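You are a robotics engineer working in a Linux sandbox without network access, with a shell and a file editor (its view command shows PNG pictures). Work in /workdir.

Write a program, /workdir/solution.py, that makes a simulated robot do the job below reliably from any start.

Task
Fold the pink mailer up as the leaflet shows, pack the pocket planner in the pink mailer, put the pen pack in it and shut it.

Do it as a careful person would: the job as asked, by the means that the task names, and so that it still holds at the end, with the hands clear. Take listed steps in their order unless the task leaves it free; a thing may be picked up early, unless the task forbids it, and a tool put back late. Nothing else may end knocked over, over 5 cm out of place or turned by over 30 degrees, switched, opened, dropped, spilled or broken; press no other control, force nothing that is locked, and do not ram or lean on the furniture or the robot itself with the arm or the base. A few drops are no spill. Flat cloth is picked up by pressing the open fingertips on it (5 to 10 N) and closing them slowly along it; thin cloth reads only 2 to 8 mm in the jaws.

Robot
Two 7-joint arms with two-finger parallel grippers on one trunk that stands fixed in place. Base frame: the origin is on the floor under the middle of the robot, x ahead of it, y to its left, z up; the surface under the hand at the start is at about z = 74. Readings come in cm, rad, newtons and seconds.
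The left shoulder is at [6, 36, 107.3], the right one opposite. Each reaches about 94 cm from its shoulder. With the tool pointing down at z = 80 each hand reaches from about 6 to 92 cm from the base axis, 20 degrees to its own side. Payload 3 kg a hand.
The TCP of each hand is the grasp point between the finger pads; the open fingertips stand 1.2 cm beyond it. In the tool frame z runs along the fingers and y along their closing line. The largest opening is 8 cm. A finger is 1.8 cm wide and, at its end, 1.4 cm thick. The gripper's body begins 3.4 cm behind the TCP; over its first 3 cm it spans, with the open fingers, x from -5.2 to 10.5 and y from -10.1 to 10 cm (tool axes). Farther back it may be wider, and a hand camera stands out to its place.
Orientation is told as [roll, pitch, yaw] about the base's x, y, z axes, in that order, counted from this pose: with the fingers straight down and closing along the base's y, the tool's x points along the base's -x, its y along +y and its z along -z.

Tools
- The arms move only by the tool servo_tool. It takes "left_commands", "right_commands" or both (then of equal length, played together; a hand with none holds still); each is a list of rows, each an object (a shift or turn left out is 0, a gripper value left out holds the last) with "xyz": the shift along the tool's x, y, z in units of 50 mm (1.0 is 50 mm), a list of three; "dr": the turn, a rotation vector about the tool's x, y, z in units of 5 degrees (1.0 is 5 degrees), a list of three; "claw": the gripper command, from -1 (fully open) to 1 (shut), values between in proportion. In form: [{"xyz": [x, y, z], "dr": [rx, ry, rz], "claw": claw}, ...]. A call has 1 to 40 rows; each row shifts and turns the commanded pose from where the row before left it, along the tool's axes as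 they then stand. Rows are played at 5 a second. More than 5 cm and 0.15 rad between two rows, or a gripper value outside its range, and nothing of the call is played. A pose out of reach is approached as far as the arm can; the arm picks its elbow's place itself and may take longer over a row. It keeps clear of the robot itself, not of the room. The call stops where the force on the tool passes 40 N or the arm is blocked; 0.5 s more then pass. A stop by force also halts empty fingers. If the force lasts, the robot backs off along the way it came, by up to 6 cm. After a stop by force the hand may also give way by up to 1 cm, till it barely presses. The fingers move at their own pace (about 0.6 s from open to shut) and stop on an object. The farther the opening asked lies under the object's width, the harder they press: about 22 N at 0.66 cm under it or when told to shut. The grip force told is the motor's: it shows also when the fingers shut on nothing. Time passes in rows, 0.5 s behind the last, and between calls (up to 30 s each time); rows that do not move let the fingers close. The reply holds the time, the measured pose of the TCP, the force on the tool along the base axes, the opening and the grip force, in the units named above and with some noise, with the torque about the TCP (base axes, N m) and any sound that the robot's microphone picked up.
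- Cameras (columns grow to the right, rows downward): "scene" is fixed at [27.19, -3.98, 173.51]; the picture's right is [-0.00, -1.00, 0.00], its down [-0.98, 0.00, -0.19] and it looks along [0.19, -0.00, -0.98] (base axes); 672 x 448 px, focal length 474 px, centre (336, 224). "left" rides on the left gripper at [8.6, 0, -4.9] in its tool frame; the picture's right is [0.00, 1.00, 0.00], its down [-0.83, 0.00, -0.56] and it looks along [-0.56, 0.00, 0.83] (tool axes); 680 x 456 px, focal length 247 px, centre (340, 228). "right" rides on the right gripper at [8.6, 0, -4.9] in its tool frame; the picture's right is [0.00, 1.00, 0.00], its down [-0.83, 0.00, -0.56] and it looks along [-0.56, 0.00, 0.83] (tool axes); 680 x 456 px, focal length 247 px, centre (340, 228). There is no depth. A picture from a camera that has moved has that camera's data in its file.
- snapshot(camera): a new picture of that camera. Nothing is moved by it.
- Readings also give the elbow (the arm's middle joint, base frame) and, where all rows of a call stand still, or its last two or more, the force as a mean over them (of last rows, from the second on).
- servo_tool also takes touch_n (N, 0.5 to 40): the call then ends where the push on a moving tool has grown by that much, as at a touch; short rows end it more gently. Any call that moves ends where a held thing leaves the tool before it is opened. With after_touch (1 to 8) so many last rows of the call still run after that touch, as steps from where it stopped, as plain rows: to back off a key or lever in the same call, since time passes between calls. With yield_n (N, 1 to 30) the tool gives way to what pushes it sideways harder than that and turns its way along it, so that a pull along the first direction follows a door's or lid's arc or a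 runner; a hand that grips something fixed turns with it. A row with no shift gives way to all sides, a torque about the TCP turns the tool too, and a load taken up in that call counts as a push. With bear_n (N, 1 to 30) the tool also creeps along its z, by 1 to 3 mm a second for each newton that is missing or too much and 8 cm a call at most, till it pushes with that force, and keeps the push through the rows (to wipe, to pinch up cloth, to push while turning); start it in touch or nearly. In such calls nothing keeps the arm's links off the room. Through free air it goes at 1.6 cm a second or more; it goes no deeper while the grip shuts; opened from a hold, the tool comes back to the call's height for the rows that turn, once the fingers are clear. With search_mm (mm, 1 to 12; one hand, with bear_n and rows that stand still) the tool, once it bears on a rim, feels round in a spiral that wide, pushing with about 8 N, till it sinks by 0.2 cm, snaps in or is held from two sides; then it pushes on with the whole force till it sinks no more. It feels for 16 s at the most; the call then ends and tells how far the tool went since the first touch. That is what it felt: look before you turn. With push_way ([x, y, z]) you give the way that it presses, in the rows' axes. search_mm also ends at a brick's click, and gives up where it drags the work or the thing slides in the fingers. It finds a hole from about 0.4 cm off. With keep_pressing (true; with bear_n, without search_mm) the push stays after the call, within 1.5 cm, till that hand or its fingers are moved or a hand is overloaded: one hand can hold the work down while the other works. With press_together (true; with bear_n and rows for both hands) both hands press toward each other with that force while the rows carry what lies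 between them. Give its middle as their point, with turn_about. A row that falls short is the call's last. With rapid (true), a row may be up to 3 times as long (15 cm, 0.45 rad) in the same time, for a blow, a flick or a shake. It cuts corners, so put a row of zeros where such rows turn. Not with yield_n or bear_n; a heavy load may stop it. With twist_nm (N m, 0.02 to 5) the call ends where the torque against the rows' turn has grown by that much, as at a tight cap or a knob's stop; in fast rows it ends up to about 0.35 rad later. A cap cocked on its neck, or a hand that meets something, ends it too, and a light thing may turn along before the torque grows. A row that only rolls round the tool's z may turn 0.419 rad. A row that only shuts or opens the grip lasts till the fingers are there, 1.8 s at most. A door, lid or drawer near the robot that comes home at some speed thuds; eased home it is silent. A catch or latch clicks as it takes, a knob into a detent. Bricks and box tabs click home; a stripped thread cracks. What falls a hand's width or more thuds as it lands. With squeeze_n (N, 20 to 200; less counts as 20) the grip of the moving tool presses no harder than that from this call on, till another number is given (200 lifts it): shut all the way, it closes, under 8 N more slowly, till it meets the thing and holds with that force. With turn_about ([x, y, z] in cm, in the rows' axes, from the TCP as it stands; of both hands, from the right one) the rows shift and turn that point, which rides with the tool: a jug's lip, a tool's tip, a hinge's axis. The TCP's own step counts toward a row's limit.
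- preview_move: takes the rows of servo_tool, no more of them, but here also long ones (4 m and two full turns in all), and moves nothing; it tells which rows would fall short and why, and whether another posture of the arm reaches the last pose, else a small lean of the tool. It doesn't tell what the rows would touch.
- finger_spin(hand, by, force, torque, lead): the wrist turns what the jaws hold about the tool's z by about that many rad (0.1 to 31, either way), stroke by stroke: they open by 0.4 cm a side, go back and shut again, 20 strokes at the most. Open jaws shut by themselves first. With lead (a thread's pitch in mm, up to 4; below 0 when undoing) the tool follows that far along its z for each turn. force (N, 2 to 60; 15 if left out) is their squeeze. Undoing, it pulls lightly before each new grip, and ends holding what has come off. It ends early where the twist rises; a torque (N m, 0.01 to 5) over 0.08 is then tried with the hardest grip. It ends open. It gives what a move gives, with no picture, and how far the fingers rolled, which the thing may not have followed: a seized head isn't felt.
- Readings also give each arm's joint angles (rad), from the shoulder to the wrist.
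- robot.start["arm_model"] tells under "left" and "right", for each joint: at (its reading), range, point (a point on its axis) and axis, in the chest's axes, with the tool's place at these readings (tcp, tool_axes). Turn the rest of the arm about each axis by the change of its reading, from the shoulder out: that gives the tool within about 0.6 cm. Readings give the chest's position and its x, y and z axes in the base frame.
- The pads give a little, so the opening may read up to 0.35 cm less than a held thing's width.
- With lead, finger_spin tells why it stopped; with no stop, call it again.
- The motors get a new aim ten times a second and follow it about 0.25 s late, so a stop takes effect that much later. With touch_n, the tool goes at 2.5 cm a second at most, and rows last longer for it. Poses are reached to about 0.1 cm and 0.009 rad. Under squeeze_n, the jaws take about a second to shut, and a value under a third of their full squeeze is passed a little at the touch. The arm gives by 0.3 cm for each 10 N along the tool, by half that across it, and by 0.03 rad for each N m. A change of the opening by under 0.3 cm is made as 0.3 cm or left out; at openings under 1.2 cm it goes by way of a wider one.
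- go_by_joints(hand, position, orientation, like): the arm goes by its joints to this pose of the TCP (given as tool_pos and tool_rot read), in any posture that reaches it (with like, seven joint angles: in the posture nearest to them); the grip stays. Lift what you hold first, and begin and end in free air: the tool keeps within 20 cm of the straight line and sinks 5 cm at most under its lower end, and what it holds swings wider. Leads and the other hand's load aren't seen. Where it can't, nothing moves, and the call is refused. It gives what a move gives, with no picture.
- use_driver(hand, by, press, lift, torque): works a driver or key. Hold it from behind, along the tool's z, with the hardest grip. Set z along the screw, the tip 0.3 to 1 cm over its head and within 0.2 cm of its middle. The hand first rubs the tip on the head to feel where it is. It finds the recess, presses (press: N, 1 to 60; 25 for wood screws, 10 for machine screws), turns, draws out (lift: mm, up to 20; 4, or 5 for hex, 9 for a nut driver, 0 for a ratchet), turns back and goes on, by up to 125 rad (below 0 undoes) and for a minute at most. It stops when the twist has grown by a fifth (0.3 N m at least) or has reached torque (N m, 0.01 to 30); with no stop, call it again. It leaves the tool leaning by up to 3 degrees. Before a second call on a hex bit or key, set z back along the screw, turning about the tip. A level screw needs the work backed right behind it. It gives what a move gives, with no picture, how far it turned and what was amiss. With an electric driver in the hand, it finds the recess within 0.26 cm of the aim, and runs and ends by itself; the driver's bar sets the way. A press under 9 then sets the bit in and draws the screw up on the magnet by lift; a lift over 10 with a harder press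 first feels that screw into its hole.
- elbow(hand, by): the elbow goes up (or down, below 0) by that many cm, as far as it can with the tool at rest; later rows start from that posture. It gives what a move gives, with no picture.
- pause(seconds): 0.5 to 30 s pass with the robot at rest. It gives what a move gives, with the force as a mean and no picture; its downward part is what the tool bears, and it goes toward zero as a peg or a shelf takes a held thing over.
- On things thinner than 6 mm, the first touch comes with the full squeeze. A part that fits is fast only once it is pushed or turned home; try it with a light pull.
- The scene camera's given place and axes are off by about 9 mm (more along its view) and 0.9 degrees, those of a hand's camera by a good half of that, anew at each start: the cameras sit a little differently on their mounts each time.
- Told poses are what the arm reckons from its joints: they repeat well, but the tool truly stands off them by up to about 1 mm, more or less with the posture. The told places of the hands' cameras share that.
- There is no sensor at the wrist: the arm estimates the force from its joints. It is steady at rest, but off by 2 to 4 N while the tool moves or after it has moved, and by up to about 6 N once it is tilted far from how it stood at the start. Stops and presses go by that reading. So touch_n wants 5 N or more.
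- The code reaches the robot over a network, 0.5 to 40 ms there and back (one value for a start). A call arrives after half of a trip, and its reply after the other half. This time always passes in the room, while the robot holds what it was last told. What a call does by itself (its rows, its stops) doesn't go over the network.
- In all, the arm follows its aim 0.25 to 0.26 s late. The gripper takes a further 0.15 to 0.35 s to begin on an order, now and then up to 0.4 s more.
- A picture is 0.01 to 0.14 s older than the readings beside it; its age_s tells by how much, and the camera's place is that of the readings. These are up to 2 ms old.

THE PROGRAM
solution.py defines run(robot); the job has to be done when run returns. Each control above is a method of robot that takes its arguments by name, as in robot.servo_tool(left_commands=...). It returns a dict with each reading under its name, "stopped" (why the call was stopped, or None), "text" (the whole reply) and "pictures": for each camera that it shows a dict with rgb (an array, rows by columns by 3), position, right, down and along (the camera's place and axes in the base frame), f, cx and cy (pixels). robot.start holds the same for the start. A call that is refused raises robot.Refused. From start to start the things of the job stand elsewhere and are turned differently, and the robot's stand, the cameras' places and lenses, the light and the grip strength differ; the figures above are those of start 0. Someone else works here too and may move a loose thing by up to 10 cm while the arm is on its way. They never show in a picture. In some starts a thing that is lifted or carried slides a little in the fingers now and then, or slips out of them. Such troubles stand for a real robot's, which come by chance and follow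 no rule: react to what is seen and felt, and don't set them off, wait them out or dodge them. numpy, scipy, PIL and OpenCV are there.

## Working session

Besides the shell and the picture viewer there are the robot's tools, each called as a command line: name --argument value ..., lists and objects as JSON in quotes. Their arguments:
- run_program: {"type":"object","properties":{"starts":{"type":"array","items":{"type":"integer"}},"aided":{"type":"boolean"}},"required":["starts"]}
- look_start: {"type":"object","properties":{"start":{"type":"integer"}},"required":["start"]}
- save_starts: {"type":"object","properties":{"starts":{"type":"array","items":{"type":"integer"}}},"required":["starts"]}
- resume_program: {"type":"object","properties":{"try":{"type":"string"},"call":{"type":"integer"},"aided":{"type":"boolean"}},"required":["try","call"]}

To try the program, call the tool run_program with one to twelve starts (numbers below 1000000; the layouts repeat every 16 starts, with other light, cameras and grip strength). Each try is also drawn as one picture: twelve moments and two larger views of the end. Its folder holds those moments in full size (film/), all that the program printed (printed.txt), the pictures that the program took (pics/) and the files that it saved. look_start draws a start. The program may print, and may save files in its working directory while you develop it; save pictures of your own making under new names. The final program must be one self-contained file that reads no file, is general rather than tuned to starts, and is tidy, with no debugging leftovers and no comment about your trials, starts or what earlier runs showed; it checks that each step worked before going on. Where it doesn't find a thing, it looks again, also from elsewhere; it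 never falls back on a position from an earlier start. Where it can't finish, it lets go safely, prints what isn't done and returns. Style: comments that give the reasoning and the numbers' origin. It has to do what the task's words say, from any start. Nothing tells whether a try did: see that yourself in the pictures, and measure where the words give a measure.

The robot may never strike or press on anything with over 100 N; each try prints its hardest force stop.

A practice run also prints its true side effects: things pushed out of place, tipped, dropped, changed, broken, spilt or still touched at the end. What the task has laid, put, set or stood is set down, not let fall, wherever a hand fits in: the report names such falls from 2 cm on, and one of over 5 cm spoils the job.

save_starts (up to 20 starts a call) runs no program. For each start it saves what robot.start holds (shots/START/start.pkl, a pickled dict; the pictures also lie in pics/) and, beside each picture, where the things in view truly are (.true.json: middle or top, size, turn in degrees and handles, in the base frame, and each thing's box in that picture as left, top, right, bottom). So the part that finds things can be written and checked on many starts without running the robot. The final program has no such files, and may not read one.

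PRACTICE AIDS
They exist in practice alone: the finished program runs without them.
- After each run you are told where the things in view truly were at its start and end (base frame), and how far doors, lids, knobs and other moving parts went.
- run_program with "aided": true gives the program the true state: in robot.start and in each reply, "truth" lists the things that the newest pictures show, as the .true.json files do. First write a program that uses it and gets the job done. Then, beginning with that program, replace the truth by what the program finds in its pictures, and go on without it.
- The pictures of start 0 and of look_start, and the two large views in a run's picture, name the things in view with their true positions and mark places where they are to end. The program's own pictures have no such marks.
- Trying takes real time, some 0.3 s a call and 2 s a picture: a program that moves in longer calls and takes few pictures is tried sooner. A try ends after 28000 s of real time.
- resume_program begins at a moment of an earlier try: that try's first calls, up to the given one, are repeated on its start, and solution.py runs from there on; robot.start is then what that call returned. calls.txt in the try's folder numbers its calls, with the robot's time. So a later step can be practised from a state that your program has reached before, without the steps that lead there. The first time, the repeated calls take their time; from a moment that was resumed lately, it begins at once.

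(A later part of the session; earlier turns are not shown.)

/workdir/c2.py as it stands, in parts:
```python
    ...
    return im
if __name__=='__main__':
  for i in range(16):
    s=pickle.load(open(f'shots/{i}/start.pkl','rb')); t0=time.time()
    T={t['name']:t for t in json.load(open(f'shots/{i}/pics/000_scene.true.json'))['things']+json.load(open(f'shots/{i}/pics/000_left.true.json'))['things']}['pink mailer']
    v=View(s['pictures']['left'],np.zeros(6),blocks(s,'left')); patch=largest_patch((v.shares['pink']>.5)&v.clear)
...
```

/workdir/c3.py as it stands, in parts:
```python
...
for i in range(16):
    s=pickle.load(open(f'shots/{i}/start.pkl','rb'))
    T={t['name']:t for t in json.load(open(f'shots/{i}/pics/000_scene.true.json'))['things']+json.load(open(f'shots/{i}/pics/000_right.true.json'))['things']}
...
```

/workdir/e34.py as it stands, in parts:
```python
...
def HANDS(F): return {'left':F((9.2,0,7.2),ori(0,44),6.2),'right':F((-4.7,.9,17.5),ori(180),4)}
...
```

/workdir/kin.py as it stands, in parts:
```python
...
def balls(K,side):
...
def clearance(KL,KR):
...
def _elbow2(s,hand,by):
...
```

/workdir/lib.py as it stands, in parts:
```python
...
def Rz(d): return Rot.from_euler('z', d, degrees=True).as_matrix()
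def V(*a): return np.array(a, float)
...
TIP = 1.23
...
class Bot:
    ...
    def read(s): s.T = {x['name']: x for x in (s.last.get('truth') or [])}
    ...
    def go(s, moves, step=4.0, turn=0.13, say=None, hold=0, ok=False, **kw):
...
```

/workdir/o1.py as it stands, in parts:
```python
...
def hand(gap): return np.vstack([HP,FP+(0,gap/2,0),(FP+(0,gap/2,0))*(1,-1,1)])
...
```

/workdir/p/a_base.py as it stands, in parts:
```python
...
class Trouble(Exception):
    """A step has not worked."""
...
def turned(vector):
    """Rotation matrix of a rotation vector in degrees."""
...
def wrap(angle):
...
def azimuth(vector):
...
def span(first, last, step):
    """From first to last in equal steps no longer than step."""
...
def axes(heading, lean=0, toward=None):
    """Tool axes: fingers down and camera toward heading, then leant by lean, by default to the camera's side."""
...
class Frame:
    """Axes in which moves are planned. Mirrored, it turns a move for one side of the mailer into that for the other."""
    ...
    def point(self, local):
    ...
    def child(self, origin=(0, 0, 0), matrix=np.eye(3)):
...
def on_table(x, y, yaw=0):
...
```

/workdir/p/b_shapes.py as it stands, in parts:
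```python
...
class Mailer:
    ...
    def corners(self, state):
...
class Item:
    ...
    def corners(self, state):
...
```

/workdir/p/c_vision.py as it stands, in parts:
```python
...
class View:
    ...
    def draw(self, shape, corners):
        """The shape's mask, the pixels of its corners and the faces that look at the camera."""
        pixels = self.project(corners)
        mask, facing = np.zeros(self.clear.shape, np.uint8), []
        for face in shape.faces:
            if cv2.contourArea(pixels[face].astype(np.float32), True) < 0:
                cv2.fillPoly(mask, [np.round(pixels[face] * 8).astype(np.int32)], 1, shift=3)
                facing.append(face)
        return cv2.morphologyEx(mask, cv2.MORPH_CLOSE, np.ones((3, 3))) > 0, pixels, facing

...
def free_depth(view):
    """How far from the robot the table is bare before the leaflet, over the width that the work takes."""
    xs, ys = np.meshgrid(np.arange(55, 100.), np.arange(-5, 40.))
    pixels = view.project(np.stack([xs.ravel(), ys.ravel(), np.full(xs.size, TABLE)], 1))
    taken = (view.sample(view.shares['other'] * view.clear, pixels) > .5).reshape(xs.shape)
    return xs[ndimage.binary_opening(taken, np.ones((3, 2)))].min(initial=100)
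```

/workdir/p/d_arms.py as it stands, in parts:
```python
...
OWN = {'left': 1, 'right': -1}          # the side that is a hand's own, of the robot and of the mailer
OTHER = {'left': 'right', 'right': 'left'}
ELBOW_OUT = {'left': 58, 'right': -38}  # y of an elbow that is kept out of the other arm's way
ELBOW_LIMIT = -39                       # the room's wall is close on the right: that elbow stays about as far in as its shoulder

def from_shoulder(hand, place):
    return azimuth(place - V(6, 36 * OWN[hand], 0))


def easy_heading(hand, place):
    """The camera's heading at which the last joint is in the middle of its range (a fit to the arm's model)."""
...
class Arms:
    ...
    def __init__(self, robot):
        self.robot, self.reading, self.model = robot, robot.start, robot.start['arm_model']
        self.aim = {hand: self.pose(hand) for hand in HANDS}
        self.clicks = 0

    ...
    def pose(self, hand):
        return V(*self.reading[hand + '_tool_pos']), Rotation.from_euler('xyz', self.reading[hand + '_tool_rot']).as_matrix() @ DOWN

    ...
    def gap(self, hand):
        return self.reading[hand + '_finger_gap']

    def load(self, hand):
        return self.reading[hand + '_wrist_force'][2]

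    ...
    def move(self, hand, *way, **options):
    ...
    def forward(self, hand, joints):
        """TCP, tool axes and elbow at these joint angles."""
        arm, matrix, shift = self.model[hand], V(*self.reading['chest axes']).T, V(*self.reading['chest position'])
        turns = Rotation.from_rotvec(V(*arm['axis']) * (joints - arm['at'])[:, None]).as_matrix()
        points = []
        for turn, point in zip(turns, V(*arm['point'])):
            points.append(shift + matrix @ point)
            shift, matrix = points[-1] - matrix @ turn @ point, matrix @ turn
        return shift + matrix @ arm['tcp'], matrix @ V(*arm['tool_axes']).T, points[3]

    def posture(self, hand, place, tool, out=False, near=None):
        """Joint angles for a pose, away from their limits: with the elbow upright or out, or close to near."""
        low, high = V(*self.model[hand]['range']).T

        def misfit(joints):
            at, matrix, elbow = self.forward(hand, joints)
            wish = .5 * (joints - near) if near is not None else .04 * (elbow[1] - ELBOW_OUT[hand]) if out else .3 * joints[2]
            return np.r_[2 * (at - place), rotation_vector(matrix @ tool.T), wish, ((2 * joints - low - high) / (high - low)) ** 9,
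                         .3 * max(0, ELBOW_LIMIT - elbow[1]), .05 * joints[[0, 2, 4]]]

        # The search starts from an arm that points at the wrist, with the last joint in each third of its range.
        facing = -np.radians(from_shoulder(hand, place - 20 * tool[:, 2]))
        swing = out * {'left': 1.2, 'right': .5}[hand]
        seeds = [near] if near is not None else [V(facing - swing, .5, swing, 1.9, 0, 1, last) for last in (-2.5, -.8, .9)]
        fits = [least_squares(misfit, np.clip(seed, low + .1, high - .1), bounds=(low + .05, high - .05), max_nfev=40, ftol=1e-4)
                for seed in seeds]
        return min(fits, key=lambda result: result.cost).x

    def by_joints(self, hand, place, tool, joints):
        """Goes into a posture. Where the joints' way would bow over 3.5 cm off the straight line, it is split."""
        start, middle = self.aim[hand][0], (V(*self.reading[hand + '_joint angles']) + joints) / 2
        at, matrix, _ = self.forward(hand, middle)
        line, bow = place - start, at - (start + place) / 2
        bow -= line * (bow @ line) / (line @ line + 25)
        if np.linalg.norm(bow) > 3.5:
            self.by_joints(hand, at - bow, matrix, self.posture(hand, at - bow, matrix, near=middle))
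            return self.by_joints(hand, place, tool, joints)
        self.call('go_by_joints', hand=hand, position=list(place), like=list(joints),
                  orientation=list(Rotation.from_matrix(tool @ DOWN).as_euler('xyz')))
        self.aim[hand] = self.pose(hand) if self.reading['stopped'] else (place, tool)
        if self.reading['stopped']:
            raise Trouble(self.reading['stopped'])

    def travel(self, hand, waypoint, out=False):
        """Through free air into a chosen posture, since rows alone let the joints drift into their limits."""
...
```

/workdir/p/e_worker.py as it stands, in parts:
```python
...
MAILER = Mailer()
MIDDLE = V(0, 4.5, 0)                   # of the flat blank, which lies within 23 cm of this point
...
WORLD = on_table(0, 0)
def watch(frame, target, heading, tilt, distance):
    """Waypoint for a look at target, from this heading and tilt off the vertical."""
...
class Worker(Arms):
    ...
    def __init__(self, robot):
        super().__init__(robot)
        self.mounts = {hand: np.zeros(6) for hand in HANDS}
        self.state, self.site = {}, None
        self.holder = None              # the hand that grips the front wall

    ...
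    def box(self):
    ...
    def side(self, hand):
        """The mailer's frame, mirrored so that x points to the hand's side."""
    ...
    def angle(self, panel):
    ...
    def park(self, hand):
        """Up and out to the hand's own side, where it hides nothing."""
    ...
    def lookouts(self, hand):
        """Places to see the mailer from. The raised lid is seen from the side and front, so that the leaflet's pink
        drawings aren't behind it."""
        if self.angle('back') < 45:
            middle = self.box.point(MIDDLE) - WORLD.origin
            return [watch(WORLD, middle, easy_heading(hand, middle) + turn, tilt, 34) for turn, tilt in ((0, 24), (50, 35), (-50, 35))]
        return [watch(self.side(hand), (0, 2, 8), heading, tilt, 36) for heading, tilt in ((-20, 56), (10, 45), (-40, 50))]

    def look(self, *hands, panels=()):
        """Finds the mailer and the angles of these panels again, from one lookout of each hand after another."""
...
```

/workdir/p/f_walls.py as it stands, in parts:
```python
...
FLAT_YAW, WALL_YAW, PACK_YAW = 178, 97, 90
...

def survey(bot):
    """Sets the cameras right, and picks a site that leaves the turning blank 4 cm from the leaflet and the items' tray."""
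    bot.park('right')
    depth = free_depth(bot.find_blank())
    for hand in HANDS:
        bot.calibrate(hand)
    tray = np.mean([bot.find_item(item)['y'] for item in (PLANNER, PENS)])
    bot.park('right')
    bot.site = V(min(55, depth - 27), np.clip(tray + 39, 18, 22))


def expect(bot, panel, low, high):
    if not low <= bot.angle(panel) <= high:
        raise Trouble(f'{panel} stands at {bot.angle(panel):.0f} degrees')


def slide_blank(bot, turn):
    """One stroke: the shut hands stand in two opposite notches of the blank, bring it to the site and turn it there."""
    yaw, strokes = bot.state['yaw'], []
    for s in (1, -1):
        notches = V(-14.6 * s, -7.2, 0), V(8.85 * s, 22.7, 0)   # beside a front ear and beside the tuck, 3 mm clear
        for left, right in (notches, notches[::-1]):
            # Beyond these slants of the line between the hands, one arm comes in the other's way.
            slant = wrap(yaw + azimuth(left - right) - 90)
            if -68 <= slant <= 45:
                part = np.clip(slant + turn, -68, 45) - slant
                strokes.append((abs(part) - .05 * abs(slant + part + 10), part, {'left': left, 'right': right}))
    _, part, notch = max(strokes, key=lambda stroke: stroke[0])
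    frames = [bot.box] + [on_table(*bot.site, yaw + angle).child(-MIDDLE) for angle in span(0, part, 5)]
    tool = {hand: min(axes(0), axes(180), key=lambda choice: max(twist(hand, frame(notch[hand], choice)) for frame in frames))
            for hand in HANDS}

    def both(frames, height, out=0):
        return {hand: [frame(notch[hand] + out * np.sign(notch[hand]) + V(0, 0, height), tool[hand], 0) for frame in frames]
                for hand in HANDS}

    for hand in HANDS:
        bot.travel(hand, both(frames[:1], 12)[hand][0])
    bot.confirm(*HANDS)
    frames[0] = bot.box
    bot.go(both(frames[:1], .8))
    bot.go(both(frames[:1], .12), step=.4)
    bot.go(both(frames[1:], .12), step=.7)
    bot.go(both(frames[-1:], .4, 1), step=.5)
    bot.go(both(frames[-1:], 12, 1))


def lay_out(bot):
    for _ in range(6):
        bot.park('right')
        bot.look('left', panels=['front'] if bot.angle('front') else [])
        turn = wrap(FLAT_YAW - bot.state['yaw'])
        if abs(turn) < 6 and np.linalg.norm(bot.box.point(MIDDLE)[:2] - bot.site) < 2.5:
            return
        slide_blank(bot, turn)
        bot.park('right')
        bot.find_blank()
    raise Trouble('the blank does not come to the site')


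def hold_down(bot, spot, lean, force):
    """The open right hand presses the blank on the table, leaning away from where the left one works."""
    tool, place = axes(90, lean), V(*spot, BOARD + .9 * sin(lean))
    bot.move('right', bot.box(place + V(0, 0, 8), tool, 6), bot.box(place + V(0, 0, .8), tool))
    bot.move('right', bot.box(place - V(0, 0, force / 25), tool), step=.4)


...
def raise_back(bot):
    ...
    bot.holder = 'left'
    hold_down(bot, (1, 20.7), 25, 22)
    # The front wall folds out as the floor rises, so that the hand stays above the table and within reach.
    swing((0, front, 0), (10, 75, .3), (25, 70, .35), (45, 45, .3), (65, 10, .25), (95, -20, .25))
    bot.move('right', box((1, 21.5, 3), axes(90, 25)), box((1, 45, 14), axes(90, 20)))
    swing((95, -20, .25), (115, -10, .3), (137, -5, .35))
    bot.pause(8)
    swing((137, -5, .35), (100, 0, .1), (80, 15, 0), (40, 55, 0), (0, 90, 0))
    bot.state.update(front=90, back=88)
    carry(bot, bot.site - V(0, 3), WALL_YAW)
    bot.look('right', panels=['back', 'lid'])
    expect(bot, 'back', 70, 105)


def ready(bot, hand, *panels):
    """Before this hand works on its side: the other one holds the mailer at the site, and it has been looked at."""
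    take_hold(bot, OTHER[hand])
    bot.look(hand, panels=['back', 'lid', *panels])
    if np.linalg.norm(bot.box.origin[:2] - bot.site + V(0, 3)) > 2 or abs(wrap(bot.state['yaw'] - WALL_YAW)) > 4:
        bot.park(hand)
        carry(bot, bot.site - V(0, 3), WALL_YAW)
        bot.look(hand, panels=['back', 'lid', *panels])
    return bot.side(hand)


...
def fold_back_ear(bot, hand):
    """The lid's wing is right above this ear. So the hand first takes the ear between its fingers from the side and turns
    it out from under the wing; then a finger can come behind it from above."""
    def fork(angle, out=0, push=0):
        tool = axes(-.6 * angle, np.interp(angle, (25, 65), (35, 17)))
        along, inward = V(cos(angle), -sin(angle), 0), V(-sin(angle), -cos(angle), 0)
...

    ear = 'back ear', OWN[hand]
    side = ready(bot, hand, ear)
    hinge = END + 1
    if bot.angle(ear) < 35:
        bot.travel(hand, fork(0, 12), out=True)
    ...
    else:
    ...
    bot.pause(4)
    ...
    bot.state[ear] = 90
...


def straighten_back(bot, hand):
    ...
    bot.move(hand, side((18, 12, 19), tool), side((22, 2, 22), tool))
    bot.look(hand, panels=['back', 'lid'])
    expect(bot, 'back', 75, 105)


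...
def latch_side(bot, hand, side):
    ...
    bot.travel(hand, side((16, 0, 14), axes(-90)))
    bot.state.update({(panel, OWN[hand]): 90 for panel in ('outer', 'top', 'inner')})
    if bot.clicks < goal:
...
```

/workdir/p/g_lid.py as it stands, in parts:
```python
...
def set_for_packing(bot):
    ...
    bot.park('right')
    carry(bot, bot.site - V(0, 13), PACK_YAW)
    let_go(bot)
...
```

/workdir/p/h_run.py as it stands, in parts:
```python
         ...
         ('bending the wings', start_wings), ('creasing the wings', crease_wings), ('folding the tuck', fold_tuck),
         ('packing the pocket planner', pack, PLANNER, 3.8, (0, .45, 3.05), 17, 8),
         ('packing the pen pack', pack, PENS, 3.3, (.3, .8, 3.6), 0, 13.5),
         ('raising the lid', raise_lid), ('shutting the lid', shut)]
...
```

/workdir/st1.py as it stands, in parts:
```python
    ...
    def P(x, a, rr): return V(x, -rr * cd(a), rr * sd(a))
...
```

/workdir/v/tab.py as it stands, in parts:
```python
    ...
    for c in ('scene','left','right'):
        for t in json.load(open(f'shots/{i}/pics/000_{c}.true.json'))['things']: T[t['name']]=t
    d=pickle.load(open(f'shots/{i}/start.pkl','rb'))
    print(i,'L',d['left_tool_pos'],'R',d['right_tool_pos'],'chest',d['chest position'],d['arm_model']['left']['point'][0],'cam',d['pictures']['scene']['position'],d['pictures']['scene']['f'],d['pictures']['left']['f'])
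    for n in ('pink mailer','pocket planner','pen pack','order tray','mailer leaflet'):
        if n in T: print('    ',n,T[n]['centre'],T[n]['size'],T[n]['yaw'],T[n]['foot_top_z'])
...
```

```bash
cd /workdir; for d in $(grep -l "^fork" runs/*/printed.txt | sort -V | tail -2); do echo $d; cut -c1-170 $d | head -24; done;  for d in $(grep -l "^137" runs/*/printed.txt | sort -V | tail -1); do echo $d; cut -c1-170 $d | head -12; done; for d in $(grep -l "^front" runs/*/printed.txt | sort -V | tail -1); do echo $d; cut -c1-170 $d | tail -8; done
```

```text
runs/053_start1/printed.txt
handed #4 L[17.7 -4.8 14.6] F[-0 0 -2] g2.48 R[-5.1 -5.3 3.3] F[0 0 4] g0.27 M[-0.1 0.2 0.2] 0 t0 F=90 B=70
fork #5 L[12.2 6.5 2.9] F[1 1 -0] g3.97 R[-5.0 -5.3 3.3] F[1 0 4] g0.27 M[-0.1 0.2 0.2] 0 t0 F=90 B=70
be1 #6 L[7.0 2.7 3.0] F[2 1 1] g4.01 R[-5.3 -5.4 3.3] F[-2 -1 2] g0.29 M[-0.4 0.2 0.1] 1 t0 F=89 B=82 rb=92
be1 back #7 L[13.8 2.5 9.2] F[0 0 -2] g3.97 R[-5.1 -5.3 3.3] F[0 0 3] g0.27 M[-0.1 0.2 0.1] 0 t0 F=90 B=78 rb=44
be2 #9 L[10.2 3.7 2.3] F[-0 2 -0] g7.96 R[-5.1 -5.3 3.3] F[0 0 3] g0.27 M[-0.1 0.2 0.1] 1 t0 F=90 B=74 rb=156
be back #11 L[15.8 3.2 9.5] F[-2 1 -3] g7.98 R[-5.1 -5.3 3.3] F[1 -0 2] g0.27 M[-0.1 0.2 0.1] 0 t0 F=89 B=63 rb=78
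fe #13 L[10.2 -3.0 2.4] F[-0 -1 -1] g7.96 R[-5.1 -5.3 3.2] F[-1 1 3] g0.27 M[-0.2 0.2 0.1] 0 t0 F=89 B=64 rf=163 rb=78
fe back #15 L[15.8 -2.5 9.4] F[0 1 -0] g7.98 R[-5.1 -5.3 3.2] F[-0 0 3] g0.27 M[-0.1 0.2 0.2] 0 t0 F=90 B=64 rf=94 rb=78
handed #19 L[5.0 -5.4 3.2] F[0 1 -1] g0.27 R[-17.6 -4.9 14.8] F[0 -0 -1] g2.48 M[-0.1 0.1 0.2] 0 t0 F=89 B=64 rf=94 rb=78
fork #20 L[5.0 -5.4 3.2] F[-1 -0 0] g0.27 R[-12.2 6.5 3.0] F[-1 -1 -2] g3.99 M[-0.0 0.1 0.2] 0 t0 F=89 B=65 rf=94 rb=78
  NOTE 21 the left forearm leant on something, up to 12 N
be1 #21 L[5.1 -5.4 3.2] F[1 -1 -1] g0.27 R[-7.1 2.6 3.0] F[-3 -1 1] g4.01 M[-0.0 0.1 0.2] 0 t0 F=89 B=83 L=4 rf=94 lb=104 rb=78
  NOTE 22 the left forearm leant on something, up to 9 N
be1 back #22 L[5.0 -5.4 3.2] F[1 -1 -1] g0.27 R[-13.8 2.6 9.3] F[-0 -0 -2] g3.99 M[-0.0 0.1 0.2] 0 t0 F=89 B=83 rf=94 lb=51 rb=78
  NOTE 23 the left forearm leant on something, up to 9 N
  NOTE 24 the left forearm leant on something, up to 9 N
be2 #24 L[5.0 -5.4 3.2] F[0 1 -1] g0.27 R[-10.2 3.7 2.4] F[-0 0 1] g7.98 M[-0.0 0.2 0.2] 0 t0 F=89 B=74 rf=94 lb=157 rb=78
be back #26 L[5.0 -5.4 3.2] F[0 -1 1] g0.27 R[-15.9 3.2 9.4] F[1 1 0] g7.98 M[-0.0 0.1 0.2] 0 t0 F=90 B=62 rf=94 lb=78 rb=78
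fe #28 L[5.1 -5.4 3.2] F[0 -0 -0] g0.27 R[-10.2 -2.9 2.4] F[-0 2 0] g7.98 M[-0.0 0.1 0.2] 0 t0 F=90 B=65 lf=161 rf=94 lb=78 rb=78
fe back #30 L[5.1 -5.4 3.2] F[0 -0 -0] g0.27 R[-15.9 -2.5 9.4] F[-0 0 -1] g7.98 M[-0.0 0.1 0.2] 0 t0 F=90 B=65 lf=93 rf=94 lb=78 rb=78
handed #34 L[17.5 -5.0 14.7] F[-2 -1 -2] g2.48 R[-5.1 -5.4 3.2] F[1 -0 -1] g0.27 M[-0.1 0.1 0.2] 0 t0 F=89 B=65 lf=93 rf=94 lb=78
nudged #36 L[6.1 3.2 18.8] F[3 5 1] g0.00 R[-5.4 -5.6 3.2] F[-4 -4 -0] g0.34 M[0.1 -0.4 0.3] -4 t1 F=88 B=90 L=12 T=7 lf=93 rf=94 lb=78 lW=-18
eased #37 L[6.0 12.1 18.8] F[-1 0 -2] g0.00 R[-5.1 -5.4 3.2] F[0 -1 0] g0.27 M[-0.1 0.1 0.2] 0 t0 F=89 B=79 lf=93 rf=94 lb=78 lW=-5
rolled #40 L[23.9 0.4 11.0] F[-2 2 -2] g0.00 R[-5.9 -5.4 5.1] F[0 -0 -1] g0.27 M[-0.3 0.1 2.5] 1 t13 F=84 B=77 lf=93 rf=94 lb=78 lO=10 lW=-5
runs/054_start1/printed.txt
carried #1 L[5.0 -5.4 2.9] F[-0 1 7] g0.27 e[44 127] R[-36.4 11.5 14.2] F[-0 -0 -1] g6.01 e[-35 139] M[0.1 0.1 0.1] 0 t0 F=89 B=71
  elbow right [19.3, -14.31, 127.8] -> [32.5, -37.0, 126.4] 3.6s None 0.06
handed #7 L[17.7 -4.8 14.6] F[-0 -1 -1] g2.48 e[47 135] R[-5.0 -5.4 3.4] F[-0 -0 -1] g0.27 e[-30 117] M[-0.1 0.1 0.2] 0 t0 F=89 B=71
  elbow left [10.41, 57.31, 131.71] -> [8.2, 62.8, 125.8] 1.3s None 0.10
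fork #10 L[12.1 6.4 3.1] F[0 0 -1] g3.97 e[60 123] R[-5.0 -5.4 3.5] F[0 1 -0] g0.27 e[-30 117] M[-0.1 0.1 0.2] 0 t1 F=89 B=72
be1 #11 L[7.0 2.7 3.2] F[2 -0 0] g3.99 e[54 123] R[-5.0 -5.4 3.4] F[-2 -0 0] g0.29 e[-30 117] M[-0.2 0.2 0.2] 1 t0 F=89 B=83 rb=100
be1 back #12 L[13.8 2.5 9.4] F[-0 -0 -2] g3.97 e[60 125] R[-5.0 -5.4 3.4] F[-1 -1 0] g0.27 e[-30 117] M[-0.1 0.1 0.2] 0 t0 F=89 B=78 rb=48
be2 #14 L[10.2 3.7 2.6] F[-0 -2 0] g7.96 e[56 120] R[-5.0 -5.4 3.5] F[-0 1 -0] g0.27 e[-30 117] M[-0.1 0.2 0.2] 0 t1 F=89 B=72 rb=155
be back #16 L[15.9 3.3 9.6] F[-2 -1 -1] g7.98 e[58 124] R[-5.0 -5.4 3.4] F[-0 -0 -1] g0.27 e[-30 117] M[-0.1 0.1 0.2] 0 t0 F=89 B=66 rb=84
fe #18 L[10.2 -3.0 2.6] F[0 0 -1] g7.98 e[55 121] R[-5.0 -5.4 3.5] F[1 -0 0] g0.27 e[-30 117] M[-0.1 0.1 0.2] 0 t1 F=89 B=68 rf=161 rb=84
fe back #20 L[15.8 -2.5 9.6] F[0 1 -2] g7.98 e[57 126] R[-5.0 -5.4 3.4] F[-1 0 0] g0.27 e[-30 117] M[-0.1 0.1 0.2] 0 t0 F=89 B=68 rf=93 rb=84
  elbow left [19.69, 56.91, 128.3] -> [19.7, 58.69, 126.29] 0.9s None 0.07
handed #26 L[5.0 -5.4 3.4] F[-0 1 0] g0.27 e[55 120] R[-17.4 -5.0 14.8] F[0 -0 -2] g2.48 e[-40 126] M[-0.1 0.1 0.2] 0 t0 F=89 B=69 rf=93 rb=84
  elbow right [28.88, -46.61, 127.99] -> [29.89, -49.51, 125.03] 1.3s stopped (right hand): the arm was blocked (forearm on something outside); the commanded pose is now 
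  NOTE 29 the right forearm leant on something, up to 9 N
fork #29 L[5.0 -5.4 3.5] F[-0 -1 -0] g0.27 e[55 120] R[-11.8 6.9 3.2] F[-1 0 -1] g3.99 e[-41 120] M[-0.1 0.1 0.2] 0 t1 F=88 B=70 rf=93 rb=84
be1 #30 L[5.1 -5.3 3.5] F[3 -1 0] g0.29 e[55 120] R[-6.7 3.2 3.0] F[-3 -0 -1] g4.01 e[-33 116] M[0.1 0.4 0.3] -2 t1 F=88 B=82 rf=93 lb=118 rb=84
be1 back #31 L[5.0 -5.3 3.5] F[1 -0 0] g0.27 e[55 120] R[-13.4 2.9 9.3] F[-0 1 -1] g3.99 e[-42 121] M[-0.1 0.2 0.3] 0 t1 F=88 B=76 rf=93 lb=59 rb=84
be2 #33 L[5.0 -5.3 3.5] F[1 -1 -1] g0.27 e[55 120] R[-9.8 4.2 2.4] F[-1 1 0] g7.98 e[-33 114] M[0.0 0.2 0.2] 0 t1 F=88 B=70 rf=93 lb=163 rb=84
be back #35 L[5.0 -5.3 3.5] F[1 -0 -1] g0.27 e[55 120] R[-15.5 3.5 9.5] F[-0 1 -1] g7.98 e[-38 119] M[-0.1 0.2 0.2] 0 t1 F=88 B=68 rf=93 lb=94 rb=84
fe #37 L[5.0 -5.3 3.5] F[1 -1 -1] g0.27 e[55 120] R[-9.7 -2.4 2.4] F[0 2 -0] g7.98 e[-33 116] M[-0.1 0.2 0.2] 0 t1 F=88 B=70 lf=158 rf=93 lb=94 rb=84
fe back #39 L[5.0 -5.3 3.5] F[-1 -1 0] g0.27 e[55 120] R[-15.4 -2.2 9.5] F[1 1 -0] g7.98 e[-38 121] M[-0.1 0.2 0.2] 0 t1 F=88 B=70 lf=92 rf=93 lb=94 rb=84
  elbow right [34.29, -39.49, 123.29] -> [36.09, -43.2, 117.9] 1.2s None 0.06
handed #45 L[17.4 -5.0 14.9] F[-1 0 -2] g2.48 e[61 125] R[-5.0 -5.4 3.4] F[0 -0 -0] g0.27 e[-36 110] M[-0.1 0.1 0.2] 0 t1 F=88 B=70 lf=92 rf=93 lb=94
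runs/055_start1/printed.txt
pinch #3 L[4.9 -6.1 2.7] F[2 1 2] g0.27 R[3.0 25.0 15.0] F[1 -1 0] g6.01 M[0.1 0.0 0.1] -0 t0 F=75
95 #6 L[5.0 5.7 13.5] F[3 -2 10] g0.27 R[0.9 20.7 0.7] F[3 0 20] g6.01 M[0.1 5.8 5.5] -0 t95 F=-20 B=95
free #7 L[4.9 5.7 13.5] F[2 -1 11] g0.27 R[1.1 44.9 14.1] F[0 -1 -1] g6.01 M[0.0 5.9 5.5] -0 t95 F=-20 B=95
137 #8 L[4.9 14.4 9.8] F[-2 0 8] g0.27 R[1.1 44.9 14.1] F[-0 -0 -1] g6.01 M[-0.1 8.9 3.9] -0 t139 F=-22 B=137 L=2 rO=-2
142 #9 L[4.9 15.1 9.3] F[-2 7 20] g0.27 R[1.1 44.9 14.1] F[-0 -0 -2] g6.01 M[-0.0 9.2 3.8] -0 t145 F=-27 B=140 L=5 rO=-4
 #10 L[4.9 15.1 9.3] F[-1 7 19] g0.27 R[1.1 45.0 14.1] F[-0 0 -2] g6.01 M[-0.0 9.2 3.9] -0 t145 F=-27 B=140 L=6 rb=-2 rO=-4
back #11 L[4.9 -5.3 2.9] F[-0 0 2] g0.27 R[1.1 44.9 14.1] F[-0 -0 -1] g6.01 M[0.0 0.0 0.1] -0 t0 F=89 B=70
 #12 L[4.9 -5.3 2.8] F[-0 0 5] g0.27 R[1.1 44.9 14.1] F[-0 -0 -1] g6.01 M[-0.1 -0.0 0.2] -0 t0 F=89 B=70
runs/048_start1/printed.txt
over #4 L[0.0 -3.2 3.4] F[2 -3 -1] g0.00 R[-0.3 4.0 0.6] F[3 1 16] g6.01 M[-0.1 -0.1 0.2] -0 t0 F=131
140 #5 L[0.0 -2.7 3.0] F[4 -6 2] g0.00 R[-0.3 4.0 0.6] F[3 0 16] g6.01 M[-0.1 -0.1 0.1] -0 t0 F=138 lf=-5 rf=-5
146 #6 L[0.0 -2.5 2.8] F[6 -8 9] g0.00 R[-0.3 4.0 0.6] F[3 1 16] g6.01 M[-0.1 -0.1 0.1] -0 t0 F=141 lf=-12 rf=-12
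152 #7 L[0.0 -2.4 2.6] F[5 -10 16] g0.00 R[-0.3 4.0 0.6] F[3 1 16] g6.01 M[-0.1 -0.1 0.1] -0 t0 F=144 lf=-20 rf=-20
158 #8 L[-0.0 -2.3 2.5] F[7 -12 23] g0.00 R[-0.3 4.0 0.6] F[2 1 16] g6.01 M[-0.1 -0.1 0.1] -0 t0 F=149 lf=-32 rf=-32
front #10 L[-0.0 -12.4 9.0] F[0 -0 -1] g0.00 R[-0.3 4.0 0.6] F[3 2 17] g6.01 M[-0.1 -0.1 0.2] -0 t0 F=92 lf=-38 rf=-38
 #11 L[-0.0 -12.4 9.0] F[0 -1 -1] g0.00 R[-0.3 4.0 0.6] F[3 1 16] g6.01 M[-0.1 -0.1 0.2] -0 t0 F=92 lf=-38 rf=-38
```

```bash
cd /workdir; python - <<'E'
s=open('p/f_walls.py').read()
s=s.replace("bot.state.update(front=90, back=88)","bot.state.update(front=90, back=70)").replace("expect(bot, 'back', 70, 105)","expect(bot, 'back', 55, 100)").replace("expect(bot, 'back', 75, 105)","expect(bot, 'back', 70, 105)")
s=s.replace("    hinge = END + 1\n","    hinge = END + 1     # at the fingers' height, as the back wall still leans out by some 20 degrees\n")
s=s.replace("    bot.look(hand, panels=['back', 'lid'])\n    expect(bot, 'back', 70","    bot.state['back'] = 79\n    bot.look(hand, panels=['back', 'lid'])\n    expect(bot, 'back', 70")
s=s.replace("""    bot.state.update({(panel, OWN[hand]): 90 for panel in ('outer', 'top', 'inner')})""","""    bot.state.update({(panel, OWN[hand]): 90 for panel in ('outer', 'top', 'inner')}, back=89)""")
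open('p/f_walls.py','w').write(s)
E
cat > gh.py <<'E'
"""ghost run of the final modules over layouts"""
import sys,glob,json,pickle,kin
for f in sorted(glob.glob('p/*.py')): exec(open(f).read())
np.set_printoptions(precision=1,suppress=True,linewidth=200)
class Gh:
    class Refused(Exception): pass
    def __init__(s,i,shift=(0,0,0)):
        st=pickle.load(open(f'shots/{i}/start.pkl','rb')); s.T={}
        for c in ('left','right','scene'):
            for t in json.load(open(f'shots/{i}/pics/000_{c}.true.json'))['things']: s.T[t['name']]=t
        m=s.T['pink mailer']; s.blank=V(*m['centre'][:2],m['yaw'])+shift
        a,b=s.T['pocket planner'],s.T['pen pack']; s.tray=Frame((*(V(*a['centre'])+b['centre'])[:2]/2,74),Rz(a['yaw']-2))
        s.arm={h:kin.Arm(h) for h in HANDS}; s.q={h:V(*st[h+'_joint angles']) for h in HANDS}; s.cmd={h:s.arm[h].fk(s.q[h])[:2] for h in HANDS}; s.gap={h:8 for h in HANDS}
        s.w={}; s.start=s.reply()|{'arm_model':st['arm_model']}; s.leaf=s.T.get('mailer leaflet',{'centre':[DEPTH[i]+9.5]})['centre'][0]-9.5; s.prev=None; s.n=0; s.bot=None
    def reply(s):
        r={'stopped':None,'text':'','chest position':[0,0,107.3],'chest axes':np.eye(3)}
        for h,(p,R) in s.cmd.items(): r.update({h+'_tool_pos':list(p),h+'_tool_rot':list(Rotation.from_matrix(R@DOWN).as_euler('xyz')),h+'_wrist_force':[0,0,0],h+'_finger_gap':max(.27,s.gap[h]),h+'_joint angles':list(s.q[h]),h+'_elbow':list(s.arm[h].fk(s.q[h])[2][3])})
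        return r
    def worst(s,k,v,lim):
        if v<lim and v<s.w.get(k,(99,))[0]: s.w[k]=round(float(v),1),s.n
    def check(s,ik=True):
        K={}
        for h in HANDS:
            if ik: s.q[h],e=s.arm[h].ik(*s.cmd[h],s.q[h],20); s.worst(h[0]+'!',-e*30,-.1)
            K[h]=s.arm[h].fk(s.q[h]); m=np.minimum(s.q[h]-s.arm[h].lim[:,0],s.arm[h].lim[:,1]-s.q[h]); s.worst(h[0]+'j'+str(m.argmin()+1),m.min(),.08)
            c,r=kin.balls(K[h],-OWN[h]); hp=kin.HP@K[h][1].T+K[h][0]; P=np.vstack([c,hp]); r=np.r_[r,0*hp[:,0]]
            u=V(19,26)/32.2; d=P[:,[0,2]]-(s.leaf,74); t=np.clip(d@u,0,32.2); dist=np.linalg.norm(d-t[:,None]*u,axis=1)*np.where((d[:,0]>d[:,1]*19/26)&(d[:,1]<26),-1,1)
            s.worst(h[0]+'-leaf',(dist-r).min(),3)
            l=(P-s.tray.origin)@s.tray.matrix; s.worst(h[0]+'-tray',(np.linalg.norm(np.maximum(np.abs(l)-(8.5,11.5,1.2),0),axis=1)-r).min(),2)
            s.worst(h[0]+'-wall',(P[:,1]-r).min()+48,1)
            if s.bot and s.bot.state and s.bot.angle('back')>45:
                C=MAILER.corners(s.bot.state); Q=np.vstack([np.linspace(C[a],C[b],5) for f in MAILER.faces[::2] for a,b in zip(f,np.roll(f,1))])
                s.worst(h[0]+'arm-box',(kin.cdist(c,Q)-kin.balls(K[h],-OWN[h])[1][:,None]).min(),1.5)
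                if not ik: s.worst(h[0]+'travel-box',kin.cdist(hp,Q).min() if s.mover==h else 9,2)
        s.worst('elbow',K['right'][2][3][1],-41.5); a,hh,t=kin.clearance(K['left'],K['right']); s.worst('arms',a,2.5); s.worst('hands',hh,2); s.worst('table',t,2)
        tips=[s.cmd[h][0]+TIP*s.cmd[h][1][:,2] for h in HANDS]
        if max(t[2] for t in tips)<74.15:
            if s.prev is not None:
                da=wrap(azimuth(tips[0]-tips[1])-azimuth(s.prev[0]-s.prev[1])); p=tips[0]+Rz(da)@(V(*s.blank[:2],0)-s.prev[0]); s.blank=V(*p[:2],s.blank[2]+da)
                C=MAILER.corners(dict(zip(('x','y','yaw'),s.blank))); l=(C-s.tray.origin)@s.tray.matrix
                s.worst('blank-tray',np.linalg.norm(np.maximum(np.abs(l[:,:2])-(8.5,11.5),0),axis=1).min(),1.5); s.worst('blank-leaf',s.leaf-C[:,0].max(),2)
            s.prev=tips
        else: s.prev=None
    def servo_tool(s,left_commands=None,right_commands=None,**kw):
        C={h:c for h,c in (('left',left_commands),('right',right_commands)) if c}; n=len(next(iter(C.values()))); s.n+=1
        for i in range(n):
            for h in C:
                p,R=s.cmd[h]; row=C[h][i]; s.cmd[h]=(p+R@np.array(row.get('xyz',[0,0,0]))*5,R@turned(np.array(row.get('dr',[0,0,0]))*5))
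                if 'claw' in row: s.gap[h]=4*(1-row['claw'])
                assert 0<=s.gap[h]<=8
            if row and (i%2==0 or i==n-1): s.check()
        return s.reply()
    def go_by_joints(s,hand,position,orientation,like):
        p,R=V(*position),Rotation.from_euler('xyz',orientation).as_matrix()@DOWN; q0=s.q[hand]; q1,e=s.arm[hand].ik(p,R,V(*like)); s.n+=1; s.worst(hand[0]+'!!',-e*30,-.1); s.mover=hand
        for t in span(0,1,.15/max(.15,np.abs(q1-q0).max())): s.q[hand]=q0+(q1-q0)*t; s.cmd[hand]=s.arm[hand].fk(s.q[hand])[:2]; s.check(False)
        s.cmd[hand]=p,R; return s.reply()
    def elbow(s,hand,by): return kin._elbow2(s,hand,by)
    def pause(s,seconds): return s.reply()
DEPTH=[74,88,78,92,86,90,84,90,82,90,99,76,90,92,80,92]
class W(Worker):
    def view(s,h): return None
    def recognise(s,views,panels=()):
        if not s.angle('front'): s.state.update(zip(('x','y','yaw'),s.robot.blank))
        return True
    def find_blank(s): s.travel('left',watch(WORLD,(55,10,0),180,8,40)); s.recognise([])
    def calibrate(s,h):
        for w in s.lookouts(h): s.travel(h,w)
        s.park(h)
    def find_item(s,item):
        s.travel('right',watch(WORLD,(56,-28,0),210,15,34)); t=s.robot.T[item.name]; s.item=item
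        return dict(zip('xyz',t['centre']),yaw=t['yaw'])
    def gap(s,h): return s.item.size[1] if s.packing and h=='right' and s.robot.gap[h]==0 else super().gap(h)
    def load(s,h): s.k=getattr(s,'k',0)+1; return 24*(s.k%2==0)
    packing=False
def latch_side(bot,hand,side):
    bot.move(hand,side((8.5,0,1),axes(-90),2.3),side((8.5,0,9),axes(-90))); bot.travel(hand, side((16, 0, 14), axes(-90))); bot.state.update({(panel, OWN[hand]): 90 for panel in ('outer', 'top', 'inner')},back=89)
if __name__=='__main__':
  for i in eval(sys.argv[1]):
    G=Gh(i); free_depth=lambda v: G.leaf; bot=G.bot=W(G)
    for name,step,*a in STEPS[:int(sys.argv[2])]:
        bot.packing=step is pack; n0=G.n; step(bot,*a)
        if G.w: print(i,name,'%d-%d'%(n0,G.n),' '.join('%s:%g@%d'%(k,*v) for k,v in G.w.items())); G.w={}
    print(i,'calls',G.n,flush=True)
E
time python gh.py "[1]" 99
```

```text
1 raising the front wall 15-88 lj4:0.1@37 arms:2.1@78
1 folding the left front ear 125-132 larm-box:0.7@129
1 folding the right front ear 149-154 rarm-box:1.1@152
1 folding the left side wall 175-186 hands:1.7@183 larm-box:0.7@185
1 folding the right side wall 186-208 ltravel-box:0.8@187 r-tray:1@201 hands:1.7@204 rarm-box:1.3@205 rtravel-box:0.1@207
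1 setting the box by the tray 208-214 larm-box:-3@212
1 bending the wings 214-230 r-wall:0.9@226 elbow:-41.8@226 hands:1.6@227
1 creasing the wings 230-247 r-wall:0.9@231 elbow:-41.7@233
1 folding the tuck 247-266 rarm-box:-2.4@258
1 packing the pocket planner 266-279 r-tray:0@271
1 packing the pen pack 279-294 r-tray:0@286
1 shutting the lid 310-327 hands:1.3@319
1 calls 327
real	0m18.496s
user	0m18.369s
sys	0m0.140s
```

```bash
cd /workdir; python - <<'E'
s=open('p/f_walls.py').read()
s=s.replace("bot.travel(hand, side((16, 0, 14), axes(-90)))","bot.travel(hand, side((21, -5, 16), axes(-90)))")
old=s[s.index("def lay_out(bot):"):s.index("def hold_down")]
new='''def lay_out(bot):
    for _ in range(6):
        bot.park('right')
        bot.look('left', panels=['front'] if bot.angle('front') else [])
        turn = wrap(FLAT_YAW - bot.state['yaw'])
        if abs(turn) < 6 and np.linalg.norm(bot.box.point(MIDDLE)[:2] - bot.site) < 2.5:
            return
        slide_blank(bot, turn)
    raise Trouble('the blank does not come to the site')


'''
s=s.replace(old,new)
s=s.replace("""    bot.go(both(frames[-1:], 12, 1))
""","""    bot.go(both(frames[-1:], 12, 1))
    bot.state.update(x=frames[-1].origin[0], y=frames[-1].origin[1], yaw=yaw + part)
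""")
open('p/f_walls.py','w').write(s)
s=open('gh.py').read()
s=s.replace("side((16, 0, 14)","side((21,-5,16)")
open('gh.py','w').write(s)
E
(python gh.py "range(0,8)" 3 > /tmp/a.txt &  python gh.py "range(8,16)" 3 > /tmp/b.txt; wait); cat /tmp/a.txt /tmp/b.txt; python gh.py "[0]" 99
```

```text
0 raising the front wall 15-63 r-tray:0.1@26 lj4:0@28 table:-7.8@36
0 raising the back wall 63-83 lj6:0@78 l!:-6.5@78 lj5:0@78
0 calls 83
1 raising the front wall 15-82 lj4:0.1@37 arms:2.1@72
1 calls 102
2 calls 78
3 finding the things 0-16 r!!:-2.5@9 rj4:0@9
3 raising the front wall 16-82 lj4:0.1@36 arms:2.1@72
3 calls 102
4 raising the front wall 16-62 arms:2.1@52
4 calls 82
5 raising the front wall 14-79 lj4:0.1@34 arms:2.1@69
5 calls 99
6 raising the front wall 15-78 l-leaf:1.3@31 arms:2.1@68
6 calls 98
7 raising the front wall 15-60 arms:2.1@50
7 raising the back wall 60-80 r-tray:0.6@73
7 calls 80
8 raising the front wall 15-78 l-leaf:-0.3@30 blank-leaf:1.4@29 arms:2.1@68
8 calls 98
9 finding the things 0-16 r!!:-0.3@9 rj4:0@9
9 raising the front wall 16-80 arms:2.1@70
9 raising the back wall 80-100 r-tray:0.6@92
9 calls 100
10 raising the front wall 15-62 blank-tray:1.3@30 arms:2.1@52
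10 calls 82
11 raising the front wall 15-87 lj4:0@30 table:-10.9@37
11 calls 106
12 finding the things 0-16 r!!:-1.4@10 rj4:0@10
12 raising the front wall 16-80 arms:2.1@70
12 raising the back wall 80-100 r-tray:0@92
12 calls 100
13 finding the things 0-16 r!!:-3.1@10 rj4:0@10
13 raising the front wall 16-61 r!!:-0.7@27 rj4:0@27 r!:-1.4@30 arms:2.1@51
13 calls 81
14 raising the front wall 17-88 lj4:0@36
14 calls 107
15 finding the things 0-14 r-wall:-4.2@1
15 raising the front wall 14-79 lj4:0.1@34 arms:2.1@69
15 calls 99
0 raising the front wall 15-63 r-tray:0.1@26 lj4:0@28 table:-7.8@36
0 raising the back wall 63-83 lj6:0@78 l!:-6.5@78 lj5:0@78
0 folding the left back ear 83-104 lj6:0@84 l!:-5.1@90
0 folding the left front ear 104-111 larm-box:0.7@108
0 folding the right front ear 128-133 rarm-box:1.3@131
0 straightening the back wall 133-153 ltravel-box:1.2@144 lj4:0@147 l!:-1.1@147 lj2:0@147
0 folding the left side wall 153-164 hands:1.7@161
0 folding the right side wall 164-187 r-tray:1@180 hands:1.7@183 rarm-box:1.3@184 rtravel-box:0.3@186
0 setting the box by the tray 187-192 larm-box:-3.2@190
0 bending the wings 192-208 hands:1.6@205
0 creasing the wings 208-225 r-wall:-0.4@217 elbow:-43.1@217
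0 folding the tuck 225-248 rarm-box:-2.4@238
0 packing the pocket planner 248-261 r-tray:0@253
0 packing the pen pack 261-276 r-tray:0@268
0 shutting the lid 294-323 hands:1.3@309
0 calls 323
```

```bash
cd /workdir; python - <<'E'
s=open('p/f_walls.py').read()
old=s[s.index("def survey(bot):"):s.index("def expect(")]
new='''def survey(bot):
    """Sets the cameras right and sees how much room the leaflet and the items' tray leave."""
    bot.park('right')
    bot.depth = free_depth(bot.find_blank())
    for hand in HANDS:
        bot.calibrate(hand)
    tray = np.mean([bot.find_item(item)['y'] for item in (PLANNER, PENS)])
    bot.left = np.clip(tray + 41.5, 18, 22)     # the blank's radius, the tray's, and room for the right hand's camera


def site(bot, room, inward=0):
    """Where to work: 55 cm out suits both arms, if that leaves this much room before the leaflet."""
    return V(min(55, bot.depth - room), bot.left - inward)


def flat_site(bot, yaw, *touched):
    """The blank's frame at the site: its edge 2 cm from the leaflet at least, and the spots that a hand touches 9 cm."""
    ahead = [MAILER.corners({'x': 0, 'y': 0, 'yaw': yaw})[:, 0].max() + 2] + [(Rz(yaw) @ spot)[0] + 9 for spot in touched]
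    return on_table(*site(bot, max(ahead) - (Rz(yaw) @ MIDDLE)[0]), yaw).child(-MIDDLE)


'''
s=s.replace(old,new)
old=s[s.index("    yaw, strokes = bot.state['yaw'], []"):s.index("    tool = {hand: min(axes(0), axes(180)")]
new='''    yaw, strokes = bot.state['yaw'], []
    for s in (1, -1):
        notches = V(-14.6 * s, -7.2, 0), V(8.85 * s, 22.7, 0)   # beside a front ear and beside the tuck, 3 mm clear
        for left, right in (notches, notches[::-1]):
            # Beyond these slants of the line between the hands, one arm comes in the other's way.
            slant = wrap(yaw + azimuth(left - right) - 90)
            part = np.clip(slant + turn, -68, 45) - slant
            too_far = max(0, np.linalg.norm((bot.box.point(right) - SHOULDER['right'])[:2]) - 80)
            if -72 <= slant <= 49:
                strokes.append((abs(part) - .05 * abs(slant + part + 10) - 20 * too_far, part, {'left': left, 'right': right}))
    _, part, notch = max(strokes, key=lambda stroke: stroke[0])
    frames = [bot.box] + [flat_site(bot, yaw + angle, *notch.values()) for angle in span(0, part, 5)]
'''
s=s.replace(old,new)
s=s.replace("np.linalg.norm(bot.box.point(MIDDLE)[:2] - bot.site) < 2.5:","np.linalg.norm(bot.box.origin - flat_site(bot, FLAT_YAW).origin) < 2.5:")
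s=s.replace("np.linalg.norm(bot.box.origin[:2] - bot.site + V(0, 3)) > 2","np.linalg.norm(bot.box.origin[:2] - site(bot, 21, 3)) > 2")
s=s.replace("bot.site - V(0, 3)","site(bot, 21, 3)")
open('p/f_walls.py','w').write(s)
s=open('p/g_lid.py').read()
s=s.replace("bot.site - V(0, 13)","(site(bot, 21)[0], 5)")
open('p/g_lid.py','w').write(s)
s=open('p/d_arms.py').read()
s=s.replace("ELBOW_OUT = {","SHOULDER = {'left': V(6, 36, 107.3), 'right': V(6, -36, 107.3)}\nELBOW_OUT = {")
s=s.replace('''def from_shoulder(hand, place):
    return azimuth(place - V(6, 36 * OWN[hand], 0))


''','').replace("from_shoulder(hand, place)","azimuth(place - SHOULDER[hand])").replace("from_shoulder(hand, place - 20 * tool[:, 2])","azimuth(place - 20 * tool[:, 2] - SHOULDER[hand])")
open('p/d_arms.py','w').write(s)
s=open('p/e_worker.py').read()
s=s.replace("        self.state, self.site = {}, None\n","        self.state = {}\n        self.depth = self.left = None   # the bare table's far end, and the y at which the blank is worked\n")
s=s.replace("""            middle = self.box.point(MIDDLE) - WORLD.origin
""","""            line = (self.box.point(MIDDLE) - SHOULDER[hand]) * (1, 1, 0)
            middle = SHOULDER[hand] * (1, 1, 0) + line * min(1, 70 / np.linalg.norm(line))     # within easy reach
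""")
open('p/e_worker.py','w').write(s)
s=open('p/c_vision.py').read()
s=s.replace("np.arange(55, 100.), np.arange(-5, 40.)","np.arange(55, 100, .5), np.arange(-5, 40.)").replace("np.ones((3, 2))","np.ones((3, 3))")
open('p/c_vision.py','w').write(s)
E
(python gh.py "range(0,8)" 3 > /tmp/a.txt &  python gh.py "range(8,16)" 3 > /tmp/b.txt; wait); cat /tmp/a.txt /tmp/b.txt | grep -v calls | sed 's/arms:2.1@..//' ; python gh.py "[0]" 99
```

```text
0 raising the front wall 14-59 r-tray:0.1@25 blank-leaf:2@27 lj4:0@29
1 raising the front wall 14-81 lj4:0.1@36 
2 raising the front wall 13-57 arms:2.4@47
3 raising the front wall 14-80 lj4:0.1@34 
4 raising the front wall 15-61 
5 raising the front wall 13-78 lj4:0.1@33 
6 raising the front wall 14-77 l-leaf:1.3@30 
7 raising the front wall 14-59 arms:2.3@49
8 raising the front wall 14-77 l-leaf:1.2@29 blank-leaf:1.4@28 
9 raising the front wall 14-79 arms:2.3@69
9 raising the back wall 79-100 r-tray:1.6@93
10 raising the front wall 14-61 blank-tray:1.3@29 
11 raising the front wall 14-81 blank-leaf:2@50 lj4:0.1@35 l-leaf:1.5@48
12 raising the front wall 14-78 arms:2.2@68
12 raising the back wall 78-99 r-tray:0.2@92
13 raising the front wall 14-59 r!!:-0.7@25 rj4:0@25 r!:-1.4@28 
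14 raising the front wall 16-85 blank-leaf:2@55 
15 finding the things 0-13 r-wall:-4.2@1
15 raising the front wall 13-78 lj4:0.1@33 
0 raising the front wall 14-59 r-tray:0.1@25 blank-leaf:2@27 lj4:0@29
0 folding the left front ear 96-103 larm-box:0.7@100
0 folding the right front ear 120-125 rarm-box:1@123
0 straightening the back wall 125-146 lj4:0@139
0 folding the left side wall 146-157 hands:1.7@154 larm-box:0.9@156
0 folding the right side wall 157-180 r-tray:1.1@173 hands:1.7@176 rarm-box:1.3@177 rtravel-box:0.2@179
0 setting the box by the tray 180-186 larm-box:-3@184
0 bending the wings 186-202 r-wall:0.9@194 elbow:-41.8@194 hands:1.6@199
0 folding the tuck 219-238 rarm-box:-2.4@230
0 packing the pocket planner 238-251 r-tray:0@243
0 packing the pen pack 251-266 r-tray:0@258
0 shutting the lid 282-299 hands:1.3@291
0 calls 299
```

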